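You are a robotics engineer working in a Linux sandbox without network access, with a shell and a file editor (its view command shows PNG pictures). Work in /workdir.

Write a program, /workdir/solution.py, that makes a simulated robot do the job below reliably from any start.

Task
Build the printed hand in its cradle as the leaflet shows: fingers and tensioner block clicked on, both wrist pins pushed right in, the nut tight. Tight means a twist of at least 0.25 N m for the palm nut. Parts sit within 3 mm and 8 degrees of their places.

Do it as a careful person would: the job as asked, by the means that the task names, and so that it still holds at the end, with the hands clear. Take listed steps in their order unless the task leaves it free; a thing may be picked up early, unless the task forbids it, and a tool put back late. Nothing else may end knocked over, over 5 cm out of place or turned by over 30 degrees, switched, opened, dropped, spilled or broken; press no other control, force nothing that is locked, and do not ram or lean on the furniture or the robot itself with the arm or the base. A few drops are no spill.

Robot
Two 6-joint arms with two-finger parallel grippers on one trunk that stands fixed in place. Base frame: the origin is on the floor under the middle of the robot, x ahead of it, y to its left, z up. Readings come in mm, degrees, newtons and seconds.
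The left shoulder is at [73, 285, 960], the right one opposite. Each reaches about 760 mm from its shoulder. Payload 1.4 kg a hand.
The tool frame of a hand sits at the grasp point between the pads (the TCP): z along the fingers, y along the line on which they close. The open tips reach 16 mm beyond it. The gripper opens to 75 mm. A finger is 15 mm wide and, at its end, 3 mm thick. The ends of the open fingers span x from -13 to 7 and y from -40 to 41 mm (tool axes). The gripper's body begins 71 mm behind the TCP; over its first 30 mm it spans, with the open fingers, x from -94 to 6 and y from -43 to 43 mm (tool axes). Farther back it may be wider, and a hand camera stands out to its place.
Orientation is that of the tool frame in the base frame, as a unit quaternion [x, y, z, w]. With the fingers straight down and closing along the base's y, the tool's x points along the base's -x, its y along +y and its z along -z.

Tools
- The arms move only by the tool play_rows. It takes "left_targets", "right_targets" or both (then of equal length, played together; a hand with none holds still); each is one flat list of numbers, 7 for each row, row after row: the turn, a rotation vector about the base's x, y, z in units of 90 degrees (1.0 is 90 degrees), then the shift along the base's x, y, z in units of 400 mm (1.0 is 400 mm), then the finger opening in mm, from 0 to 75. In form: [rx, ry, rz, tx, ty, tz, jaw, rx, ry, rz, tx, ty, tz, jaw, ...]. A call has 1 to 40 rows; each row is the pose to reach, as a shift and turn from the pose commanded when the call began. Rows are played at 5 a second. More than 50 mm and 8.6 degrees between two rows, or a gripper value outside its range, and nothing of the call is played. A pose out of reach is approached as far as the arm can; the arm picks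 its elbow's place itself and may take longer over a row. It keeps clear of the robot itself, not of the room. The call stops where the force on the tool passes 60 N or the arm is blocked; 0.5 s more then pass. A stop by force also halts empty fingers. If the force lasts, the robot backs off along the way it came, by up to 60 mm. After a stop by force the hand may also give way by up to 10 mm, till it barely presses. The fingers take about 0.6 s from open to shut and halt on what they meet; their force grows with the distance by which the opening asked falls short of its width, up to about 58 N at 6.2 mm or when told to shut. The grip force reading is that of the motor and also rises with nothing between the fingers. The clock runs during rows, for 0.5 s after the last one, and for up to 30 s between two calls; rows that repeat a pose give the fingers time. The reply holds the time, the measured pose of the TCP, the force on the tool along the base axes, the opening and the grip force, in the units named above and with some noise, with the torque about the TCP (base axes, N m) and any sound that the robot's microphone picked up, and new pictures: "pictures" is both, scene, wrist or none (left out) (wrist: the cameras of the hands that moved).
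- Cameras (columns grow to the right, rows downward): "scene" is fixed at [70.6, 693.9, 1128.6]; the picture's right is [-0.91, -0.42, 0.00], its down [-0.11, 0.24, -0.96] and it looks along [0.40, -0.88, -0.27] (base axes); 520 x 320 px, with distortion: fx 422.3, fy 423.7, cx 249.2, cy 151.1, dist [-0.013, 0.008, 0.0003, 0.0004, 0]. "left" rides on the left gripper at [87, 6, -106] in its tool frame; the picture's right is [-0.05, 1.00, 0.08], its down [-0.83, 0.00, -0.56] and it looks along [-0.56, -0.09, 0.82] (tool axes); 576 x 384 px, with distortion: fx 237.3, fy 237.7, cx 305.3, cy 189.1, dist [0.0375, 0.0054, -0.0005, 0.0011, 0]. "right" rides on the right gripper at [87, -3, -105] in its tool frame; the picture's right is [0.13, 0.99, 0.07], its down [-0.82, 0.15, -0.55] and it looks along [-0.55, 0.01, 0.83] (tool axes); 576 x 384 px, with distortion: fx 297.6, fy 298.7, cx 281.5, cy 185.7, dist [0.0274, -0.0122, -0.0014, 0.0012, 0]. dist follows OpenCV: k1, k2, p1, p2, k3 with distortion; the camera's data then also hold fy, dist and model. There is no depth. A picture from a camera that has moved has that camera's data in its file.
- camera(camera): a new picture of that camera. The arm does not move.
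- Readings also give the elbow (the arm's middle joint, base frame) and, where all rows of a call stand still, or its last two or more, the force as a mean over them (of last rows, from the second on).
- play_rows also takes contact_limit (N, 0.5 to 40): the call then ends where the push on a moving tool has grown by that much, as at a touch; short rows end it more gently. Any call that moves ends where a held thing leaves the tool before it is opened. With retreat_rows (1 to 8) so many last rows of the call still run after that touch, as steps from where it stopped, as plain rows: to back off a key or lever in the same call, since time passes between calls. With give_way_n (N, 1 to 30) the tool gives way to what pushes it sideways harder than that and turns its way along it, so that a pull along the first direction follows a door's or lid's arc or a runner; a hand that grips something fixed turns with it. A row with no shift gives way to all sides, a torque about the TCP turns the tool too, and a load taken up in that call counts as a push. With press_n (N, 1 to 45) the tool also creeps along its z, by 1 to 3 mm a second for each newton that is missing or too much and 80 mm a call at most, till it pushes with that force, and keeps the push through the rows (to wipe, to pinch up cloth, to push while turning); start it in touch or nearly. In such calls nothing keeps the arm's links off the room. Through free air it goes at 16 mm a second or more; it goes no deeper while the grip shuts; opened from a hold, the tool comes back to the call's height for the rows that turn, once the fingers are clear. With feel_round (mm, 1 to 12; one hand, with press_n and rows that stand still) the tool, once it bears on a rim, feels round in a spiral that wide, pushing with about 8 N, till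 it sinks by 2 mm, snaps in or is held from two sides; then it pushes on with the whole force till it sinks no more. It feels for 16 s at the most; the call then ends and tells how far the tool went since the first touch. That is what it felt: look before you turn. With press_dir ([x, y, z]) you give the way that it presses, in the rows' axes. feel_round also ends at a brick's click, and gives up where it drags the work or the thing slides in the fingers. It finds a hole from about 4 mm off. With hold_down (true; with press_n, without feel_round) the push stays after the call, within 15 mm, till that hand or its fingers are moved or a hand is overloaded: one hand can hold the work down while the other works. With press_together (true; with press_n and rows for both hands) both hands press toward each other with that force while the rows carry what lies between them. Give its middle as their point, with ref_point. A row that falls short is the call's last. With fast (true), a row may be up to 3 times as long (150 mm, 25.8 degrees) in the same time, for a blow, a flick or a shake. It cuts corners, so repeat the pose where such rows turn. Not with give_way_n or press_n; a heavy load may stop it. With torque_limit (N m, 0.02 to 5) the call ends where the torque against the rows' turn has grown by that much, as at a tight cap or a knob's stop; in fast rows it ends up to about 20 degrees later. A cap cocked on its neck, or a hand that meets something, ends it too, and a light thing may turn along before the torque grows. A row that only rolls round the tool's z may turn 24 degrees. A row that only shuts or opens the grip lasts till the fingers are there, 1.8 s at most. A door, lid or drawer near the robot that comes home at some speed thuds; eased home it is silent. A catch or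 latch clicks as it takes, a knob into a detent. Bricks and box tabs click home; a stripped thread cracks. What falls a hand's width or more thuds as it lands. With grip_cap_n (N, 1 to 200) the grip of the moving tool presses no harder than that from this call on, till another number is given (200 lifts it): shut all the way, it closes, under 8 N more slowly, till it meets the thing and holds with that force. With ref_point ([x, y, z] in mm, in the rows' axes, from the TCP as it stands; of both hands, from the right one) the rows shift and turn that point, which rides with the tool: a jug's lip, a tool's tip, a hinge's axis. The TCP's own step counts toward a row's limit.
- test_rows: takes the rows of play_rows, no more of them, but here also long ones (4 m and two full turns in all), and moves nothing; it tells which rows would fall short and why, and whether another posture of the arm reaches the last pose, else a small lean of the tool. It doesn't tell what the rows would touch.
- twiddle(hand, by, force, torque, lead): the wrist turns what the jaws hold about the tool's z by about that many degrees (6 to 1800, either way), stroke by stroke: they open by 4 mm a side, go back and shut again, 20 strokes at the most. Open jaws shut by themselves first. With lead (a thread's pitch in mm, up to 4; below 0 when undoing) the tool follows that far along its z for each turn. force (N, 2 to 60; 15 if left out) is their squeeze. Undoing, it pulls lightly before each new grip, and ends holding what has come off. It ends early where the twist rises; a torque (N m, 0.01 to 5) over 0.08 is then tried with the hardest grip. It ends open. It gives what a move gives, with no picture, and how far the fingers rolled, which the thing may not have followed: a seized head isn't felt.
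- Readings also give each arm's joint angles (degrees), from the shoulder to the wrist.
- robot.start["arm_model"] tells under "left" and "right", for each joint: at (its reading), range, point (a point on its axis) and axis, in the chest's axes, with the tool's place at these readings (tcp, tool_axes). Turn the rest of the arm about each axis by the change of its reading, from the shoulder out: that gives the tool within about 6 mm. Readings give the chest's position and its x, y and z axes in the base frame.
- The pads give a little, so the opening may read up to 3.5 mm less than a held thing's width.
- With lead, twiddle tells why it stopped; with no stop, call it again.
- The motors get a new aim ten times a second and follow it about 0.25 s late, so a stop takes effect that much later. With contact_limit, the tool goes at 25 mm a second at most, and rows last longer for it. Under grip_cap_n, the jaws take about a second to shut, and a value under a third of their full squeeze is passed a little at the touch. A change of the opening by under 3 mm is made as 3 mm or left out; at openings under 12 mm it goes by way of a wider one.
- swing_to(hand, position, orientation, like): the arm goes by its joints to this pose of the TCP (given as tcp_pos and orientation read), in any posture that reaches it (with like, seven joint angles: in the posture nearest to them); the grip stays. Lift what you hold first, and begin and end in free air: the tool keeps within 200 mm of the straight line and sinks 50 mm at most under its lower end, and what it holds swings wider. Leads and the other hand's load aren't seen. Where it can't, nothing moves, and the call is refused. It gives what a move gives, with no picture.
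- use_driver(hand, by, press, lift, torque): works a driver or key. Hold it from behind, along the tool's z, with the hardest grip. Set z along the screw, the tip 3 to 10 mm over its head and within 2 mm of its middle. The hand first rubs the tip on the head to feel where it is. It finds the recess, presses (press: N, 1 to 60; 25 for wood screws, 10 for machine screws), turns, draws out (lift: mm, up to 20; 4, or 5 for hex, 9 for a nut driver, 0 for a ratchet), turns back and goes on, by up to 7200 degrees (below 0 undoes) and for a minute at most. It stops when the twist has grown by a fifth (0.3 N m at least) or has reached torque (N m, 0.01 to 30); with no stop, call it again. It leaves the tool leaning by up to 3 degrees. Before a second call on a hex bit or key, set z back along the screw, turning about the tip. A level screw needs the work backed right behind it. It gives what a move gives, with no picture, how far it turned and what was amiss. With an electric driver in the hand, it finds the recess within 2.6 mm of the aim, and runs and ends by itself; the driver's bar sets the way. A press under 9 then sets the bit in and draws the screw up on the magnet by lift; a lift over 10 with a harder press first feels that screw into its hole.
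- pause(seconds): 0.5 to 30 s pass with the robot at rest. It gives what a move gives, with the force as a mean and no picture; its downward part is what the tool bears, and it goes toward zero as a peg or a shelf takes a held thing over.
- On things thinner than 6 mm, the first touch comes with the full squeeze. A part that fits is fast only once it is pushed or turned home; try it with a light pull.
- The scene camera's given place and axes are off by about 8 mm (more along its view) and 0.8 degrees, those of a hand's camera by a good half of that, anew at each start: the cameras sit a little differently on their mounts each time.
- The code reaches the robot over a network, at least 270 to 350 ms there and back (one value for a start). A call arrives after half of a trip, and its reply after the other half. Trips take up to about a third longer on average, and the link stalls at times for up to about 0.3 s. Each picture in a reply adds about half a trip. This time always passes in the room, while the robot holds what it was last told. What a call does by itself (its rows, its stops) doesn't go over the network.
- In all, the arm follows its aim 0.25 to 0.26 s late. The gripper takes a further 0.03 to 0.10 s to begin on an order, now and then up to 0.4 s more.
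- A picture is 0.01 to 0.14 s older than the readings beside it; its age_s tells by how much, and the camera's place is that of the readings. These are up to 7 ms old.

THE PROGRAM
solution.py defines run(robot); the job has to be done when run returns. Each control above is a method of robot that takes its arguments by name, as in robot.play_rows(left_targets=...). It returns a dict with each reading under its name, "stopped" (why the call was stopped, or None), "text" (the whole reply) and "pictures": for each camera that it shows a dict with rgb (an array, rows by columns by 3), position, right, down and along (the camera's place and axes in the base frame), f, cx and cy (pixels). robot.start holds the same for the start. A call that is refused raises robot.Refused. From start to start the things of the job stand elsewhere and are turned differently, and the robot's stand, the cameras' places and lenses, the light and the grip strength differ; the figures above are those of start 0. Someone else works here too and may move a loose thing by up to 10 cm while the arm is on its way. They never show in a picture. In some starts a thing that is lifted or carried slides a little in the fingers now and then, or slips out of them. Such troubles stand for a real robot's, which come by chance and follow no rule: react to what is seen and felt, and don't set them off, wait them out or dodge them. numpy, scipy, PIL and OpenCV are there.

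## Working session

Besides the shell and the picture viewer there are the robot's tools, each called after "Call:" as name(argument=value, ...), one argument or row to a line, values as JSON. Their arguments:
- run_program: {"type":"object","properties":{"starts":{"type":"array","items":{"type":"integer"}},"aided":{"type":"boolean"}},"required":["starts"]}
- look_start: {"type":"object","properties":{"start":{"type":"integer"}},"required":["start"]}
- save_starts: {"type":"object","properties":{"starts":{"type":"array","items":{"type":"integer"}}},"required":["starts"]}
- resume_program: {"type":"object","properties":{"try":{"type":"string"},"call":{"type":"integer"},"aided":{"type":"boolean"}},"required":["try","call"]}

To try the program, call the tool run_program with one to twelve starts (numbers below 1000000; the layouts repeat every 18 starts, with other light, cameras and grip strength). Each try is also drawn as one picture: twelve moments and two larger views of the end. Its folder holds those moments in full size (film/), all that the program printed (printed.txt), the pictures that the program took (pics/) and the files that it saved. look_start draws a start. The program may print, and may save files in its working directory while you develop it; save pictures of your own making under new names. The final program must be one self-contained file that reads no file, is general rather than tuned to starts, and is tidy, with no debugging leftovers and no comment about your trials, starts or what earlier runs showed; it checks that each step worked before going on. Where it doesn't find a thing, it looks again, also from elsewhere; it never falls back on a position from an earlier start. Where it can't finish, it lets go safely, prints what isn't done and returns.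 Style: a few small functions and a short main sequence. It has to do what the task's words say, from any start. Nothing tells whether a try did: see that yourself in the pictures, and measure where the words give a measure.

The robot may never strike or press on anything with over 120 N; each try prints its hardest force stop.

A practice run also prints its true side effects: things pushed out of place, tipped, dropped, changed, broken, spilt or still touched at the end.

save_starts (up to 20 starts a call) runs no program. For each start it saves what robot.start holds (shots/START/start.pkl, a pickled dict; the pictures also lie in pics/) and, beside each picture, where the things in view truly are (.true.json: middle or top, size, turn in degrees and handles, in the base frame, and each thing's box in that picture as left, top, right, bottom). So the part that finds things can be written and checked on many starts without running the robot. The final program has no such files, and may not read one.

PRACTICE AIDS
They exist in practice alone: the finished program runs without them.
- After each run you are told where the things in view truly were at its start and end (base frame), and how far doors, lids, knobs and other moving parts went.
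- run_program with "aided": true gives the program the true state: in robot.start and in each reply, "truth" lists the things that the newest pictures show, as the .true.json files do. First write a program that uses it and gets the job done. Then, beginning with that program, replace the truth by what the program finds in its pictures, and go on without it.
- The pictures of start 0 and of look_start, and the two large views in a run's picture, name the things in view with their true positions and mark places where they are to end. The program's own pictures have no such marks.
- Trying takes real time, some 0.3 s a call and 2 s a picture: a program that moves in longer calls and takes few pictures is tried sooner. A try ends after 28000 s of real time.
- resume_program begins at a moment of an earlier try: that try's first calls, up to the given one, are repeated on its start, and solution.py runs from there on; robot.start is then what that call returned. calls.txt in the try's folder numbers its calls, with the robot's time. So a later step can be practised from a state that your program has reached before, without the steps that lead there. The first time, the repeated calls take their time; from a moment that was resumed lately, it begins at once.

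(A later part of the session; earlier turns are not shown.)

Call:
run_program(
  starts=[211,212,213,214,215,216,217,218,219,220,221,222],
  aided=false,
)

```text
start 211: the program ran to its end; ended at 1988 s after 1105 calls; force stops 0; side effects: none; picture: runs/044_start211/film.png
truly, at the start (base frame, mm): printed palm middle [351.0, -94.0, 760.0], turned -90.0 degrees; tendon bar middle [355.0, -458.0, 749.0], turned -38.0 degrees; palm cover middle [548.0, -84.0, 747.0], turned 4.0 degrees; forearm cuff middle [532.0, 47.0, 768.0], turned -88.0 degrees; wrist pin middle [243.0, -324.0, 750.0], turned -164.0 degrees; wrist pin middle [245.0, -251.0, 750.0], turned 129.0 degrees; thumb link middle [516.0, -695.0, 751.0], turned 87.0 degrees; thumb tip middle [482.0, -123.0, 751.0], turned -75.0 degrees; finger link middle [394.0, -653.0, 751.0], turned 128.0 degrees; finger tip middle [306.0, 124.0, 751.0], turned -153.0 degrees; finger link middle [504.0, -596.0, 751.0], turned -89.0 degrees; finger tip middle [414.0, 15.0, 751.0], turned 52.0 degrees; finger link middle [251.0, -4.0, 751.0], turned -31.0 degrees; finger tip middle [474.0, -476.0, 751.0], turned 149.0 degrees; finger link middle [312.0, -504.0, 751.0], turned -96.0 degrees; finger tip middle [574.0, -188.0, 751.0], turned 0.0 degrees
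truly, at the end (base frame, mm): printed palm middle [444.0, -320.0, 780.0], turned -90.0 degrees; palm cover middle [433.0, -331.0, 787.0], turned -90.0 degrees; forearm cuff middle [353.0, -332.0, 788.0], turned -89.0 degrees; wrist pin middle [397.0, -369.0, 775.0], turned 22.0 degrees; finger link middle [508.0, -289.0, 771.0], turned -90.0 degrees; finger tip middle [545.0, -283.0, 771.0], turned -90.0 degrees; finger link middle [515.0, -317.0, 771.0], turned -89.0 degrees; finger tip middle [556.0, -314.0, 771.0], turned -89.0 degrees; finger link middle [512.0, -346.0, 771.0], turned -90.0 degrees; finger tip middle [550.0, -348.0, 771.0], turned -90.0 degrees; finger link middle [501.0, -373.0, 771.0], turned -90.0 degrees; finger tip middle [531.0, -379.0, 771.0], turned -90.0 degrees; palm nut middle [421.0, -331.0, 797.0], turned -112.0 degrees; tensioner block middle [345.0, -332.0, 811.0], turned 90.0 degrees; switch board middle [482.0, 725.0, 751.0], turned -93.0 degrees

start 212: the program ran to its end; ended at 2349 s after 1149 calls; force stops 0; side effects: none; picture: runs/044_start212/film.png
truly, at the start (base frame, mm): printed palm middle [709.0, 534.0, 758.0], turned -54.0 degrees; tendon bar middle [630.0, 581.0, 747.0], turned 151.0 degrees; palm cover middle [540.0, 446.0, 745.0], turned 25.0 degrees; forearm cuff middle [392.0, 460.0, 765.0], turned -19.0 degrees; wrist pin middle [443.0, 0.0, 748.0], turned 60.0 degrees; wrist pin middle [433.0, 121.0, 749.0], turned 95.0 degrees; thumb link middle [500.0, 375.0, 749.0], turned -122.0 degrees; thumb tip middle [617.0, 308.0, 749.0], turned 133.0 degrees; finger link middle [609.0, -66.0, 749.0], turned 20.0 degrees; finger tip middle [291.0, -87.0, 749.0], turned 145.0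 degrees; finger link middle [455.0, -94.0, 749.0], turned 138.0 degrees; finger tip middle [300.0, 325.0, 749.0], turned 116.0 degrees; finger link middle [315.0, -201.0, 749.0], turned -106.0 degrees; finger tip middle [420.0, 574.0, 749.0], turned -95.0 degrees; finger link middle [271.0, -14.0, 749.0], turned 56.0 degrees; finger tip middle [601.0, -203.0, 749.0], turned -58.0 degrees
truly, at the end (base frame, mm): printed palm middle [481.0, 220.0, 777.0], turned -93.0 degrees; palm cover middle [471.0, 210.0, 783.0], turned -93.0 degrees; forearm cuff middle [394.0, 214.0, 784.0], turned -92.0 degrees; wrist pin middle [434.0, 177.0, 772.0], turned -177.0 degrees; wrist pin middle [437.0, 247.0, 772.0], turned -160.0 degrees; thumb link middle [493.0, 277.0, 768.0], turned -93.0 degrees; thumb tip middle [513.0, 295.0, 768.0], turned -93.0 degrees; finger link middle [544.0, 247.0, 768.0], turned -92.0 degrees; finger tip middle [579.0, 251.0, 768.0], turned -93.0 degrees; finger link middle [550.0, 220.0, 768.0], turned -92.0 degrees; finger tip middle [589.0, 220.0, 768.0], turned -92.0 degrees; finger link middle [545.0, 193.0, 768.0], turned -93.0 degrees; finger tip middle [582.0, 188.0, 768.0], turned -93.0 degrees; finger link middle [534.0, 167.0, 768.0], turned -94.0 degrees; finger tip middle [562.0, 159.0, 768.0], turned -94.0 degrees; palm nut middle [459.0, 211.0, 793.0], turned -141.0 degrees

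start 213: the program ran to its end; ended at 2082 s after 1103 calls; force stops 0; side effects: none; picture: runs/044_start213/film.png
truly, at the start (base frame, mm): printed palm middle [298.0, -15.0, 754.0], turned -97.0 degrees; tendon bar middle [178.0, -252.0, 742.0], turned -121.0 degrees; palm cover middle [434.0, -4.0, 740.0], turned -112.0 degrees; forearm cuff middle [649.0, -1.0, 762.0], turned -116.0 degrees; wrist pin middle [311.0, 106.0, 743.0], turned -163.0 degrees; wrist pin middle [366.0, -520.0, 743.0], turned 146.0 degrees; thumb link middle [411.0, -544.0, 744.0], turned 82.0 degrees; thumb tip middle [345.0, -412.0, 744.0], turned -3.0 degrees; finger link middle [277.0, -518.0, 744.0], turned 46.0 degrees; finger tip middle [440.0, -461.0, 744.0], turned -38.0 degrees; finger link middle [346.0, -605.0, 744.0], turned 38.0 degrees; finger tip middle [251.0, -570.0, 744.0], turned -110.0 degrees; finger link middle [361.0, 176.0, 744.0], turned 123.0 degrees; finger tip middle [183.0, -187.0, 744.0], turned -128.0 degrees; finger link middle [201.0, -482.0, 744.0], turned 80.0 degrees; finger tip middle [530.0, -236.0, 744.0], turned -14.0 degrees
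truly, at the end (base frame, mm): printed palm middle [385.0, -284.0, 775.0], turned -91.0 degrees; palm cover middle [373.0, -295.0, 782.0], turned -91.0 degrees; forearm cuff middle [289.0, -293.0, 783.0], turned -91.0 degrees; wrist pin middle [334.0, -332.0, 769.0], turned -69.0 degrees

start 214: the program ran to its end; ended at 2196 s after 1154 calls; force stops 0; side effects: none; picture: runs/044_start214/film.png
truly, at the start (base frame, mm): printed palm middle [345.0, -77.0, 751.0], turned 28.0 degrees; tendon bar middle [472.0, -455.0, 739.0], turned -171.0 degrees; palm cover middle [478.0, -139.0, 737.0], turned 143.0 degrees; forearm cuff middle [697.0, 34.0, 759.0], turned -148.0 degrees; wrist pin middle [557.0, -169.0, 740.0], turned -98.0 degrees; wrist pin middle [545.0, -483.0, 740.0], turned -88.0 degrees; thumb link middle [438.0, 125.0, 741.0], turned 163.0 degrees; thumb tip middle [287.0, -215.0, 741.0], turned 68.0 degrees; finger link middle [404.0, -547.0, 741.0], turned 86.0 degrees; finger tip middle [296.0, -772.0, 741.0], turned -109.0 degrees; finger link middle [522.0, 13.0, 741.0], turned -79.0 degrees; finger tip middle [365.0, -460.0, 741.0], turned 108.0 degrees; finger link middle [592.0, -111.0, 741.0], turned 159.0 degrees; finger tip middle [463.0, -715.0, 741.0], turned 149.0 degrees; finger link middle [531.0, 156.0, 741.0], turned -61.0 degrees; finger tip middle [292.0, -609.0, 741.0], turned -34.0 degrees
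truly, at the end (base frame, mm): printed palm middle [475.0, -333.0, 772.0], turned -93.0 degrees; palm cover middle [462.0, -344.0, 779.0], turned -94.0 degrees; forearm cuff middle [378.0, -338.0, 780.0], turned -93.0 degrees; wrist pin middle [422.0, -380.0, 766.0], turned -26.0 degrees; thumb tip middle [511.0, -249.0, 762.0], turned -93.0 degrees; finger link middle [545.0, -303.0, 762.0], turned -93.0 degrees; finger tip middle [585.0, -300.0, 762.0], turned -92.0 degrees; finger link middle [551.0, -334.0, 762.0], turned -93.0 degrees; finger tip middle [595.0, -334.0, 762.0], turned -94.0 degrees; finger link middle [546.0, -364.0, 762.0], turned -93.0 degrees; finger tip middle [587.0, -368.0, 762.0], turned -94.0 degrees; finger link middle [533.0, -393.0, 762.0], turned -93.0 degrees; finger tip middle [565.0, -401.0, 762.0], turned -92.0 degrees; palm nut middle [450.0, -343.0, 790.0], turned -69.0 degrees; tensioner block middle [369.0, -338.0, 806.0], turned -92.0 degrees

start 215: the program ran to its end; ended at 2277 s after 1206 calls; force stops 0; side effects: none; picture: runs/044_start215/film.png
truly, at the start (base frame, mm): printed palm middle [586.0, 65.0, 755.0], turned 40.0 degrees; tendon bar middle [246.0, -390.0, 743.0], turned 97.0 degrees; palm cover middle [421.0, -118.0, 740.0], turned 127.0 degrees; forearm cuff middle [280.0, -106.0, 763.0], turned -105.0 degrees; wrist pin middle [239.0, -265.0, 744.0], turned 77.0 degrees; wrist pin middle [483.0, -686.0, 744.0], turned -93.0 degrees; thumb link middle [373.0, -13.0, 745.0], turned 165.0 degrees; thumb tip middle [453.0, -497.0, 745.0], turned -82.0 degrees; finger link middle [634.0, -504.0, 745.0], turned -123.0 degrees; finger tip middle [599.0, -441.0, 745.0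], turned -160.0 degrees; finger link middle [444.0, -23.0, 745.0], turned -86.0 degrees; finger tip middle [480.0, 58.0, 745.0], turned 57.0 degrees; finger link middle [390.0, -557.0, 745.0], turned 103.0 degrees; finger tip middle [403.0, -620.0, 745.0], turned -177.0 degrees; finger link middle [576.0, -656.0, 745.0], turned -10.0 degrees; finger tip middle [474.0, -581.0, 745.0], turned 58.0 degrees
truly, at the end (base frame, mm): printed palm middle [451.0, -363.0, 776.0], turned -85.0 degrees; palm cover middle [441.0, -375.0, 783.0], turned -85.0 degrees; forearm cuff middle [356.0, -383.0, 784.0], turned -84.0 degrees; wrist pin middle [406.0, -417.0, 770.0], turned -15.0 degrees; wrist pin middle [399.0, -339.0, 770.0], turned -151.0 degrees; thumb link middle [456.0, -299.0, 766.0], turned -85.0 degrees; finger link middle [517.0, -324.0, 766.0], turned -84.0 degrees; finger tip middle [555.0, -313.0, 766.0], turned -83.0 degrees; finger link middle [527.0, -353.0, 766.0], turned -85.0 degrees; finger tip middle [570.0, -347.0, 766.0], turned -85.0 degrees; finger link middle [526.0, -383.0, 766.0], turned -85.0 degrees; finger tip middle [567.0, -382.0, 766.0], turned -85.0 degrees; finger link middle [517.0, -414.0, 766.0], turned -85.0 degrees; finger tip middle [550.0, -417.0, 766.0], turned -84.0 degrees; palm nut middle [428.0, -377.0, 794.0], turned -77.0 degrees; tensioner block middle [348.0, -384.0, 809.0], turned -84.0 degrees

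start 216: the program ran to its end; ended at 2079 s after 1116 calls; force stops 0; side effects: none; picture: runs/044_start216/film.png
truly, at the start (base frame, mm): printed palm middle [301.0, -70.0, 761.0], turned -76.0 degrees; tendon bar middle [381.0, -658.0, 750.0], turned -165.0 degrees; palm cover middle [454.0, -21.0, 747.0], turned -97.0 degrees; forearm cuff middle [618.0, 162.0, 769.0], turned -154.0 degrees; wrist pin middle [435.0, -423.0, 751.0], turned 164.0 degrees; wrist pin middle [496.0, -397.0, 751.0], turned -48.0 degrees; thumb link middle [323.0, 97.0, 751.0], turned 57.0 degrees; thumb tip middle [618.0, -189.0, 751.0], turned 121.0 degrees; finger link middle [539.0, -462.0, 751.0], turned -23.0 degrees; finger tip middle [487.0, 114.0, 751.0], turned 56.0 degrees; finger link middle [416.0, -121.0, 751.0], turned 94.0 degrees; finger tip middle [477.0, -737.0, 751.0], turned -156.0 degrees; finger link middle [306.0, -442.0, 751.0], turned 136.0 degrees; finger tip middle [282.0, -330.0, 751.0], turned 168.0 degrees; finger link middle [616.0, -106.0, 751.0], turned 17.0 degrees; finger tip middle [565.0, 11.0, 751.0], turned -27.0 degrees
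truly, at the end (base frame, mm): printed palm middle [486.0, -256.0, 782.0], turned -84.0 degrees; palm cover middle [476.0, -268.0, 789.0], turned -84.0 degrees; forearm cuff middle [393.0, -277.0, 790.0], turned -83.0 degrees; finger link middle [560.0, -245.0, 772.0], turned -85.0 degrees; finger link middle [560.0, -275.0, 772.0], turned -85.0 degrees; finger link middle [551.0, -305.0, 772.0], turned -85.0 degrees; finger tip middle [584.0, -308.0, 772.0], turned -84.0 degrees; palm nut middle [464.0, -269.0, 800.0], turned 103.0 degrees; tensioner block middle [385.0, -278.0, 815.0], turned 96.0 degrees; switch board middle [419.0, 789.0, 752.0], turned -87.0 degrees

start 217: the program ran to its end; ended at 2297 s after 1250 calls; force stops 0; side effects: none; picture: runs/044_start217/film.png
truly, at the start (base frame, mm): printed palm middle [526.0, 55.0, 759.0], turned 24.0 degrees; tendon bar middle [325.0, -771.0, 749.0], turned -58.0 degrees; palm cover middle [404.0, -53.0, 746.0], turned 110.0 degrees; forearm cuff middle [261.0, -108.0, 766.0], turned -160.0 degrees; wrist pin middle [498.0, -200.0, 750.0], turned -92.0 degrees; wrist pin middle [574.0, -555.0, 750.0], turned -153.0 degrees; thumb link middle [294.0, -557.0, 750.0], turned 59.0 degrees; thumb tip middle [419.0, -398.0, 750.0], turned -61.0 degrees; finger link middle [490.0, -539.0, 750.0], turned -102.0 degrees; finger tip middle [334.0, -511.0, 750.0], turned 101.0 degrees; finger link middle [531.0, -105.0, 750.0], turned 21.0 degrees; finger tip middle [271.0, 54.0, 750.0], turned 104.0 degrees; finger link middle [571.0, -446.0, 750.0], turned 23.0 degrees; finger tip middle [223.0, -268.0, 750.0], turned 76.0 degrees; finger link middle [238.0, -629.0, 750.0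], turned -89.0 degrees; finger tip middle [309.0, 128.0, 750.0], turned 14.0 degrees
truly, at the end (base frame, mm): printed palm middle [398.0, -275.0, 778.0], turned -84.0 degrees; palm cover middle [389.0, -286.0, 784.0], turned -84.0 degrees; forearm cuff middle [317.0, -294.0, 785.0], turned -84.0 degrees; wrist pin middle [360.0, -324.0, 773.0], turned -111.0 degrees; thumb link middle [402.0, -219.0, 769.0], turned -85.0 degrees; thumb tip middle [418.0, -199.0, 769.0], turned -85.0 degrees; finger link middle [455.0, -240.0, 769.0], turned -84.0 degrees; finger tip middle [488.0, -231.0, 769.0], turned -84.0 degrees; finger link middle [464.0, -265.0, 769.0], turned -85.0 degrees; finger tip middle [502.0, -260.0, 769.0], turned -85.0 degrees; finger link middle [464.0, -292.0, 769.0], turned -84.0 degrees; finger tip middle [500.0, -290.0, 769.0], turned -84.0 degrees; finger link middle [456.0, -319.0, 769.0], turned -84.0 degrees; finger tip middle [485.0, -321.0, 769.0], turned -83.0 degrees; palm nut middle [378.0, -287.0, 793.0], turned 121.0 degrees; tensioner block middle [309.0, -295.0, 807.0], turned 97.0 degrees

start 218: the program ran to its end; ended at 1934 s after 1024 calls; force stops 1, the hardest at 72 N; side effects: none; picture: runs/044_start218/film.png
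truly, at the start (base frame, mm): printed palm middle [276.0, -181.0, 764.0], turned 53.0 degrees; tendon bar middle [360.0, -467.0, 754.0], turned 103.0 degrees; palm cover middle [352.0, 9.0, 752.0], turned -101.0 degrees; forearm cuff middle [461.0, -92.0, 771.0], turned 14.0 degrees; wrist pin middle [439.0, -225.0, 755.0], turned -110.0 degrees; wrist pin middle [318.0, -536.0, 755.0], turned 60.0 degrees; thumb link middle [239.0, 29.0, 756.0], turned -161.0 degrees; thumb tip middle [197.0, -331.0, 756.0], turned -137.0 degrees; finger link middle [386.0, 136.0, 756.0], turned 36.0 degrees; finger tip middle [192.0, -545.0, 756.0], turned 128.0 degrees; finger link middle [248.0, -474.0, 756.0], turned -65.0 degrees; finger tip middle [370.0, -559.0, 756.0], turned 174.0 degrees; finger link middle [436.0, -482.0, 756.0], turned -3.0 degrees; finger tip middle [518.0, 59.0, 756.0], turned 50.0 degrees; finger link middle [412.0, -720.0, 756.0], turned 127.0 degrees; finger tip middle [258.0, -583.0, 756.0], turned 23.0 degrees
truly, at the end (base frame, mm): printed palm middle [366.0, -343.0, 783.0], turned -94.0 degrees; palm cover middle [355.0, -352.0, 789.0], turned -94.0 degrees; forearm cuff middle [282.0, -346.0, 790.0], turned -94.0 degrees; wrist pin middle [320.0, -383.0, 778.0], turned -37.0 degrees; finger link middle [428.0, -318.0, 774.0], turned -95.0 degrees; finger tip middle [463.0, -315.0, 774.0], turned -94.0 degrees; finger link middle [433.0, -344.0, 774.0], turned -95.0 degrees; finger tip middle [471.0, -346.0, 774.0], turned -96.0 degrees; finger link middle [428.0, -371.0, 774.0], turned -95.0 degrees; finger tip middle [463.0, -376.0, 774.0], turned -95.0 degrees; finger link middle [416.0, -396.0, 774.0], turned -95.0 degrees;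 finger tip middle [444.0, -403.0, 774.0], turned -97.0 degrees; palm nut middle [344.0, -351.0, 799.0], turned -107.0 degrees; tensioner block middle [275.0, -346.0, 812.0], turned -93.0 degrees; switch board middle [483.0, 697.0, 757.0], turned -97.0 degrees

start 219: the program ran to its end; ended at 1857 s after 985 calls; force stops 0; side effects: none; picture: runs/044_start219/film.png
truly, at the start (base frame, mm): printed palm middle [234.0, -111.0, 749.0], turned -73.0 degrees; tendon bar middle [183.0, -349.0, 739.0], turned 5.0 degrees; palm cover middle [486.0, -71.0, 737.0], turned 0.0 degrees; forearm cuff middle [633.0, 8.0, 756.0], turned -120.0 degrees; wrist pin middle [226.0, 6.0, 740.0], turned 144.0 degrees; wrist pin middle [253.0, -571.0, 740.0], turned 69.0 degrees; thumb link middle [311.0, -198.0, 741.0], turned -160.0 degrees; thumb tip middle [282.0, -850.0, 741.0], turned -128.0 degrees; finger link middle [477.0, -619.0, 741.0], turned -165.0 degrees; finger tip middle [401.0, -579.0, 741.0], turned -160.0 degrees; finger link middle [442.0, -117.0, 741.0], turned -128.0 degrees; finger tip middle [140.0, -631.0, 741.0], turned -23.0 degrees; finger link middle [418.0, 48.0, 741.0], turned -34.0 degrees; finger tip middle [175.0, -756.0, 741.0], turned -79.0 degrees; finger link middle [292.0, 128.0, 741.0], turned -77.0 degrees; finger tip middle [535.0, -262.0, 741.0], turned 23.0 degrees
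truly, at the end (base frame, mm): printed palm middle [367.0, -344.0, 768.0], turned -94.0 degrees; palm cover middle [357.0, -353.0, 774.0], turned -96.0 degrees; forearm cuff middle [283.0, -348.0, 775.0], turned -93.0 degrees; wrist pin middle [321.0, -385.0, 763.0], turned 19.0 degrees; thumb tip middle [400.0, -272.0, 759.0], turned -93.0 degrees; finger link middle [429.0, -320.0, 759.0], turned -95.0 degrees; finger tip middle [464.0, -317.0, 759.0], turned -93.0 degrees; finger link middle [434.0, -346.0, 759.0], turned -94.0 degrees; finger tip middle [472.0, -347.0, 759.0], turned -95.0 degrees; finger link middle [429.0, -372.0, 759.0], turned -95.0 degrees; finger tip middle [464.0, -378.0, 759.0], turned -96.0 degrees; finger link middle [417.0, -397.0, 759.0], turned -95.0 degrees; finger tip middle [445.0, -405.0, 759.0], turned -94.0 degrees; palm nut middle [346.0, -352.0, 784.0], turned 108.0 degrees; tensioner block middle [276.0, -348.0, 797.0], turned -93.0 degrees; switch board middle [489.0, 695.0, 742.0], turned -98.0 degrees

start 220: the program ran to its end; ended at 1915 s after 1065 calls; force stops 0; side effects: none; picture: runs/044_start220/film.png
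truly, at the start (base frame, mm): printed palm middle [333.0, -132.0, 751.0], turned -114.0 degrees; tendon bar middle [477.0, -723.0, 740.0], turned 11.0 degrees; palm cover middle [441.0, -150.0, 738.0], turned -167.0 degrees; forearm cuff middle [503.0, 75.0, 758.0], turned -28.0 degrees; wrist pin middle [249.0, -320.0, 741.0], turned -95.0 degrees; wrist pin middle [480.0, -540.0, 741.0], turned -86.0 degrees; thumb link middle [347.0, -649.0, 742.0], turned 29.0 degrees; thumb tip middle [396.0, -587.0, 742.0], turned -146.0 degrees; finger link middle [237.0, -588.0, 742.0], turned 119.0 degrees; finger tip middle [543.0, -458.0, 742.0], turned -100.0 degrees; finger link middle [486.0, -25.0, 742.0], turned 104.0 degrees; finger tip middle [262.0, -414.0, 742.0], turned -25.0 degrees; finger link middle [446.0, -539.0, 742.0], turned 170.0 degrees; finger tip middle [574.0, -234.0, 742.0], turned 152.0 degrees; finger link middle [542.0, -109.0, 742.0], turned -150.0 degrees; finger tip middle [464.0, -483.0, 742.0], turned -63.0 degrees
truly, at the end (base frame, mm): printed palm middle [444.0, -340.0, 771.0], turned -92.0 degrees; palm cover middle [433.0, -350.0, 777.0], turned -92.0 degrees; forearm cuff middle [356.0, -348.0, 778.0], turned -92.0 degrees; wrist pin middle [397.0, -385.0, 765.0], turned -150.0 degrees; thumb link middle [455.0, -281.0, 761.0], turned -92.0 degrees; thumb tip middle [475.0, -262.0, 761.0], turned -91.0 degrees; finger link middle [509.0, -311.0, 761.0], turned -93.0 degrees; finger tip middle [545.0, -307.0, 761.0], turned -93.0 degrees; finger link middle [515.0, -338.0, 761.0], turned -92.0 degrees; finger tip middle [555.0, -338.0, 761.0], turned -93.0 degrees; finger link middle [511.0, -366.0, 761.0], turned -92.0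 degrees; finger tip middle [548.0, -370.0, 761.0], turned -93.0 degrees; finger link middle [499.0, -393.0, 761.0], turned -91.0 degrees; finger tip middle [529.0, -400.0, 761.0], turned -91.0 degrees; palm nut middle [422.0, -349.0, 787.0], turned 151.0 degrees; tensioner block middle [348.0, -347.0, 801.0], turned 89.0 degrees

start 221: the program ran to its end; ended at 2260 s after 1212 calls; force stops 0; side effects: none; picture: runs/044_start221/film.png
truly, at the start (base frame, mm): printed palm middle [264.0, -137.0, 751.0], turned -92.0 degrees; tendon bar middle [339.0, -494.0, 739.0], turned 175.0 degrees; palm cover middle [428.0, -119.0, 737.0], turned 84.0 degrees; forearm cuff middle [656.0, 8.0, 758.0], turned -113.0 degrees; wrist pin middle [495.0, -90.0, 740.0], turned -69.0 degrees; wrist pin middle [367.0, 53.0, 740.0], turned 79.0 degrees; thumb link middle [590.0, -632.0, 741.0], turned -103.0 degrees; thumb tip middle [266.0, -369.0, 741.0], turned 63.0 degrees; finger link middle [403.0, -684.0, 741.0], turned -57.0 degrees; finger tip middle [273.0, -20.0, 741.0], turned 61.0 degrees; finger link middle [409.0, -472.0, 741.0], turned -10.0 degrees; finger tip middle [472.0, -561.0, 741.0], turned 153.0 degrees; finger link middle [292.0, -641.0, 741.0], turned 149.0 degrees; finger tip middle [372.0, -547.0, 741.0], turned 17.0 degrees; finger link middle [496.0, -438.0, 741.0], turned 30.0 degrees; finger tip middle [421.0, 152.0, 741.0], turned 150.0 degrees
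truly, at the end (base frame, mm): printed palm middle [449.0, -310.0, 771.0], turned -88.0 degrees; palm cover middle [438.0, -321.0, 777.0], turned -87.0 degrees; forearm cuff middle [357.0, -324.0, 778.0], turned -87.0 degrees; wrist pin middle [403.0, -359.0, 765.0], turned 14.0 degrees; thumb link middle [456.0, -248.0, 761.0], turned -88.0 degrees; thumb tip middle [475.0, -227.0, 761.0], turned -89.0 degrees; finger link middle [512.0, -275.0, 761.0], turned -88.0 degrees; finger tip middle [549.0, -268.0, 761.0], turned -88.0 degrees; finger link middle [521.0, -303.0, 761.0], turned -87.0 degrees; finger tip middle [562.0, -299.0, 761.0], turned -88.0 degrees; finger link middle [519.0, -332.0, 761.0], turned -88.0 degrees; finger tip middle [558.0, -333.0, 761.0], turned -89.0 degrees; finger link middle [509.0, -360.0, 761.0], turned -87.0 degrees; finger tip middle [540.0, -365.0, 761.0], turned -86.0 degrees; palm nut middle [426.0, -321.0, 788.0], turned -44.0 degrees; tensioner block middle [350.0, -325.0, 802.0], turned 92.0 degrees

start 222: the program ran to its end; ended at 2160 s after 1193 calls; force stops 0; side effects: none; picture: runs/044_start222/film.png
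truly, at the start (base frame, mm): printed palm middle [398.0, -82.0, 766.0], turned 105.0 degrees; tendon bar middle [691.0, -341.0, 756.0], turned 20.0 degrees; palm cover middle [519.0, -45.0, 753.0], turned 7.0 degrees; forearm cuff middle [686.0, 97.0, 773.0], turned -155.0 degrees; wrist pin middle [409.0, -552.0, 757.0], turned -38.0 degrees; wrist pin middle [452.0, -574.0, 757.0], turned 21.0 degrees; thumb link middle [390.0, -367.0, 757.0], turned 36.0 degrees; thumb tip middle [639.0, -59.0, 757.0], turned -40.0 degrees; finger link middle [548.0, -345.0, 757.0], turned 75.0 degrees; finger tip middle [421.0, -643.0, 757.0], turned 96.0 degrees; finger link middle [649.0, -586.0, 757.0], turned -147.0 degrees; finger tip middle [430.0, 90.0, 757.0], turned -89.0 degrees; finger link middle [623.0, -493.0, 757.0], turned -12.0 degrees; finger tip middle [510.0, -449.0, 757.0], turned 175.0 degrees; finger link middle [366.0, 149.0, 757.0], turned -14.0 degrees; finger tip middle [631.0, -126.0, 757.0], turned 12.0 degrees
truly, at the end (base frame, mm): printed palm middle [527.0, -236.0, 785.0], turned -88.0 degrees; palm cover middle [517.0, -247.0, 791.0], turned -87.0 degrees; forearm cuff middle [443.0, -250.0, 792.0], turned -88.0 degrees; wrist pin middle [484.0, -283.0, 780.0], turned 160.0 degrees; thumb link middle [533.0, -180.0, 776.0], turned -88.0 degrees; finger link middle [586.0, -204.0, 776.0], turned -89.0 degrees; finger tip middle [620.0, -199.0, 776.0], turned -90.0 degrees; finger link middle [593.0, -230.0, 776.0], turned -88.0 degrees; finger tip middle [632.0, -227.0, 776.0], turned -87.0 degrees; finger link middle [592.0, -257.0, 776.0], turned -87.0 degrees; finger tip middle [628.0, -258.0, 776.0], turned -87.0 degrees; finger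 link middle [582.0, -284.0, 776.0], turned -88.0 degrees; finger tip middle [611.0, -288.0, 776.0], turned -87.0 degrees; palm nut middle [506.0, -247.0, 801.0], turned 170.0 degrees; tensioner block middle [435.0, -250.0, 814.0], turned -88.0 degrees
```

```bash
cd /workdir; for d in runs/044_start*; do echo "== $d: $(grep -v '^ *#\|^STOCK\|^HUES' $d/log.txt | cut -c1-140 | tr '\n' '|')"; done; python3 dev/brief.py 044 2>&1 | cut -c1-420 | head -60
```

```text
== runs/044_start211: first wrist pin: the hand was held up|The hand is built.|
== runs/044_start212: The hand is built.|
== runs/044_start213: The hand is built.|
== runs/044_start214: The hand is built.|
== runs/044_start215: first wrist pin: it did not go in|The hand is built.|
== runs/044_start216: purple tip: the grip missed|The hand is built.|
== runs/044_start217: The hand is built.|
== runs/044_start218: cuff: the grip missed|The hand is built.|
== runs/044_start219: The hand is built.|
== runs/044_start220: The hand is built.|
== runs/044_start221: The hand is built.|
== runs/044_start222: The hand is built.|
211:  | 40 palmL. | 70 glLBsB. | 116 ylLBsB. | 168 olLBsB. | 219 rlLBsB. | 266 pl+LBsB. | 329 gtLLBsB. | 391 ytLBsB. | 437 otLBsB. | 488 rtLBsB. | 538 ptLBsB. | 580 tbL. | 608 coverL. | 637 nut+Lwwwwwwwww. | 817 cuffL. | 852 fwp+L. f1.5 | 902 swp+L. finf s0.8 <nd was held up> finf s0.8 | 968 fwp+L. f1.8 s2.2t f2.0 s0.2t f-0.5 s0.5 | 1047 tbLBsB. f1.5 s1.8t f1.2 s-0.2
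212:  | 78 palm+?++L. | 145 gl+LBsB. | 216 yl+sL. | 266 ol+sL. | 314 rl+sL. | 376 plLs. | 403 gt+Ls. | 459 ytLs. | 488 ot+Ls. | 536 rtLs. | 565 pt+Ls. | 614 tb+L. | 662 coverL. | 690 nutLwwwwwwww. | 846 cuffLL. | 892 fwpL. f2.2t f-0.2 | 944 swpLL. f7.0 s2.2t f2.0 s4.2t f2.2 s0.0t f-0.2 s0.5 | 1044 tbLBsB. f0.5 s2.0t f0.5 s0.2t f3.5 s1.2t f-0.2 s2.0t f-0.2 s0.5
213:  | 47 palmL. | 88 gl+LLBsB. | 169 yl+Ls. | 224 ol+Ls. | 268 rl+Ls. | 320 plLs. | 353 gtLBsB. | 401 yt+LBsB. | 466 otLBsB. | 515 rtLBsB. | 561 pt+LBsB. | 625 tb+L. | 673 coverL. | 701 nutLwwwwwwwwwww. | 893 cuff+L. | 950 fwp+L. f-1.0 | 1005 swp+L. f0.8 s-0.8 | 1056 tbsL. f1.8 s-1.0t f-0.5 s0.0
214:  | 47 palmL. | 87 gl+LBsB. | 164 yl+LBsB. | 231 olLBsB. | 279 rl+Ls. | 332 pl+Ls. | 386 gtLs. | 412 yt+Ls. | 459 ot+Ls. | 512 rtLLs. | 561 pt+Ls. | 609 tbLL. | 657 coverL. | 687 nutLwwwwwwwwwwww. | 933 cuff+L. | 992 fwp+L. f1.5 | 1049 swp+L. f2.8 s0.8t f-1.0 s0.8 | 1114 tbLBsB. f0.0 s0.8
215:  | 53 palm+L. | 107 gl+LBsB. | 169 yl+?+Ls. | 223 olLs. | 251 rlLs. | 296 plLs. | 327 gt+LBsB. | 395 ytLBsB. | 446 ot+LBsB. | 524 rtLBsB. | 573 ptLBsB. | 626 tb+L. | 674 coverL. | 711 nut+Lwwwwwwwwwwww. | 947 cuffL. | 977 fwpLLLLLL < did not go in>+L. f0.2 | 1102 swp+L. f0.8 s0.2 | 1156 tbsL. f2.8 s0.2t f-0.2 s1.5
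216:  | 46 palmL. | 72 gl+LBsB. | 137 ylLs. | 163 ol+LBsB. | 227 rlLs. | 252 pl+LBsB. | 316 gtLs. | 348 ytLs. | 386 otLBsB. | 434 rt+Ls. | 488 pt <he grip missed>+++LBBBsB. | 600 tbL. | 630 coverL. | 660 nut+Lwwwwwwwwwww. | 866 cuff+L. | 924 fwpL. f-0.8 | 953 swpL. f-0.5 s0.2 | 984 tbLBsB. f1.0 s0.5t f2.2 s3.0t f2.8 s0.0t f-0.8 s0.5t f1.2 s0.8t f1.8 s3.2t f2.5 s-0.5t f-0.2 s0.0
217:  | 48 palm?++L. | 115 glLBsB. | 163 yl+LBsB. | 227 olLB(pop)sB. | 279 rlLBsB. | 325 plLBsB. | 379 gtLBsB. | 430 yt+LLBsB. | 517 ot+LBsB. | 588 rt+LBsB. | 652 ptLBsB. | 701 tb+L. | 748 coverL. | 778 nutLwwwwwwwwwww. | 976 cuffL. | 1011 fwp+L. f1.2 | 1068 swp+LLLLLL. f5.0 s2.2t f0.5 s2.5t f0.8 s0.0 | 1209 tbLBsB. f0.8 s0.2
218:  | 47 palmL. | 85 gl+LBsB. | 147 ylsL. | 174 olLs. | 202 rl+sL. | 254 plLs. | 281 gt+LBsB. | 349 yt+LBsB. | 417 otLBsB. | 464 rtLBsB. | 511 pt+LBsB. | 578 tbLL. | 625 coverL. | 658 nutLwwwwwwwwwwww. | 864 cuff <he grip missed>+L. | 913 fwpL. f0.0 | 945 swpL. f-0.2 s0.8 | 977 tbLBsB. f0.8 s1.5
219:  | 50 palmL. | 86 glLBsB. | 129 ylLs. | 161 olLs. | 188 rlsL. | 215 plLs. | 242 gtLs. | 275 ytLs. | 310 ot?++LBsB. | 377 rtLs. | 406 pt+Ls. | 455 tb+?+++L. | 591 coverL. | 622 nutLwwwwwwwww. | 775 cuff+L. | 833 fwpL. f1.5 | 864 swpL. f2.2 s0.0t f-0.2 s0.0 | 909 tb+sL. f1.8 s1.0t f-0.8 s2.0t f-0.2 s-0.2
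220:  | 41 palmL. | 68 gl+LBsB. | 131 ylLs. | 162 ol+Ls. | 209 rlLs. | 240 pl+LBsB. | 308 gtLBsB. | 365 yt+LBsB. | 433 otLBsB. | 482 rtLBBBsB. | 547 ptLBsB. | 599 tbL. | 632 coverL. | 659 nutLwwwwwwwwwww. | 878 cuffL. | 908 fwpL. f1.2 | 940 swp+L. f1.2 s1.8t f1.5 s0.0 | 1001 tbLBsB. f1.8 s0.2t f0.2 s0.8
221:  | 41 palmL. | 71 gl+LBsB. | 136 yl?+Ls. | 169 olsL. | 196 rlsL. | 224 pl+sL. | 272 gt+LBsB. | 344 yt+L(pop)sBBBBBBBBBBBBBsB. | 497 otL(pop)BsBBBBBBsB. | 584 rtLLBsB. | 650 pt+LBsB. | 721 tbL. | 756 coverL. | 789 nutLwwwwwwwwww. | 971 cuff+L. | 1023 fwp+L. f2.0t f-0.2 | 1092 swpL. f2.0 s-0.2t f1.5 s0.0 | 1142 tbLBsB. f2.2 s1.8t f-0.5 s2.0t f-0.5 s-0.5
222:  | 61 palm+L. | 119 glLBsB. | 163 yl+LBsB. | 233 ol+LBsB. | 294 rl+LBsB. | 372 pl+LBsB. | 438 gt+Ls. | 491 ytLs. | 519 otLs. | 554 rt+Ls. | 607 pt+Ls. | 658 tb+L. | 706 coverL. | 739 nut+Lwwwwwwwwwwww. | 970 cuff+L. | 1028 fwpLL. f-0.8 | 1084 swp+L. f1.5 s-0.5 | 1137 tbLBsB. f1.8 s-0.2t f0.2 s0.0
```

View /workdir/runs/044_start213/film.png

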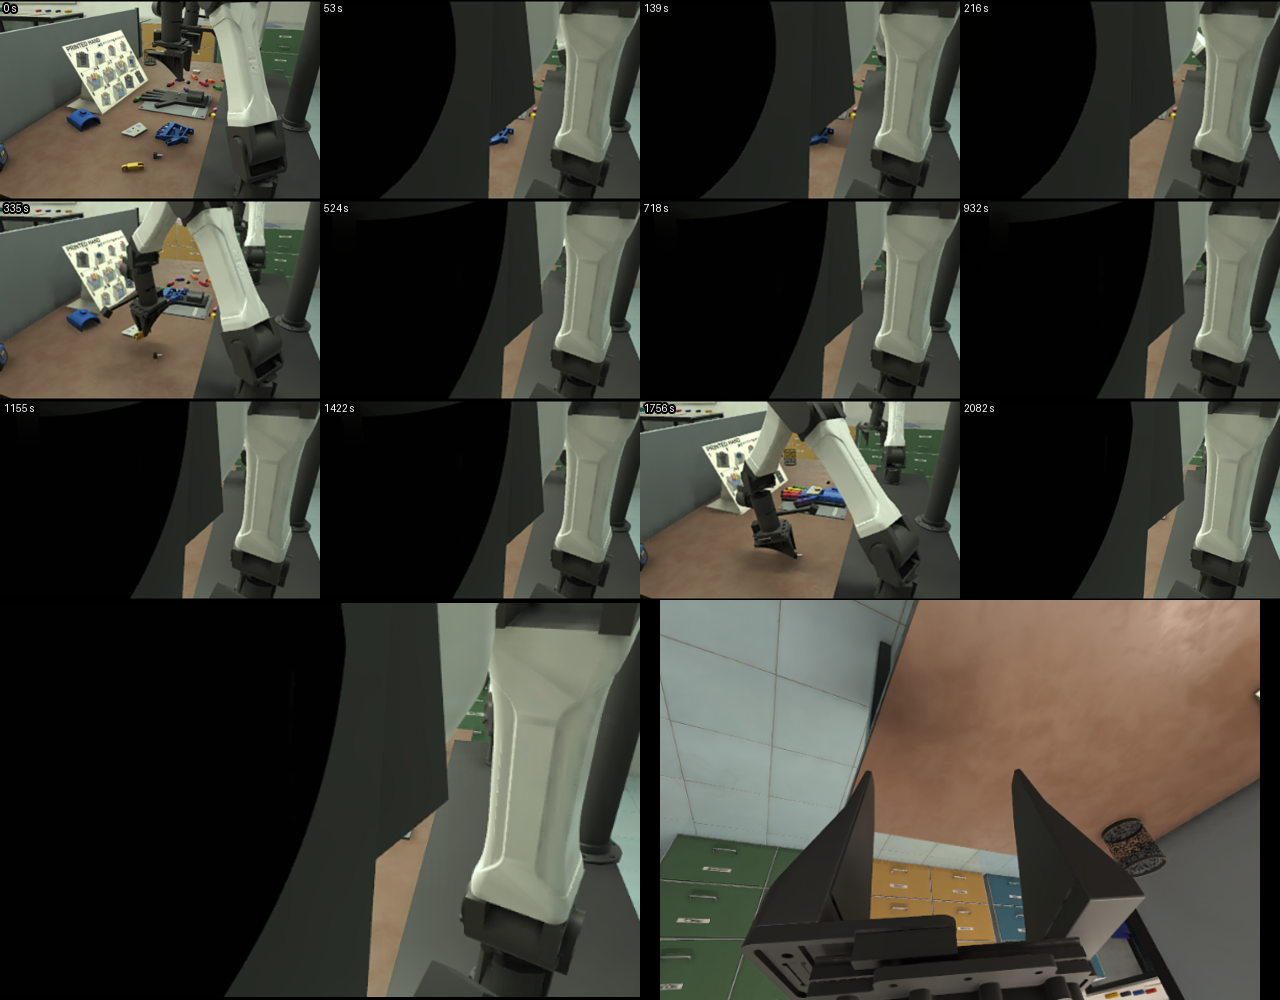

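```bash
cd /workdir && ls runs/044_start213; ls runs/044_start213/pics | tail -4; cat > dev/ends.py <<'E'
import sys,glob,cv2,numpy as np
ims=[]
for d in sorted(glob.glob(f'/workdir/runs/{sys.argv[1]}_start*')):
    fs=sorted((f for f in glob.glob(d+'/pics/*') if f.endswith(('png','jpg'))),key=lambda f:int(f.split('/')[-1].split('_')[0]))
    im=cv2.imread(fs[-1]); im=cv2.resize(im[0:300,88:488],None,fx=1.6,fy=1.6,interpolation=cv2.INTER_CUBIC)
    cv2.putText(im,d[-3:],(5,25),0,.8,(0,255,255),2); ims.append(im)
ims+=[0*ims[0]]*(-len(ims)%6)
for k in range(len(ims)//6):
    cv2.imwrite(f'/workdir/v/end{k}.png',np.vstack([np.hstack(ims[6*k+3*i:6*k+3*i+3]) for i in range(2)]))
E
python3 dev/ends.py 044
```

```text
calls.txt
film
film.png
log.pkl
log.txt
pics
printed.txt
solution.py
992_right.json
992_right.png
994_right.json
994_right.png
```

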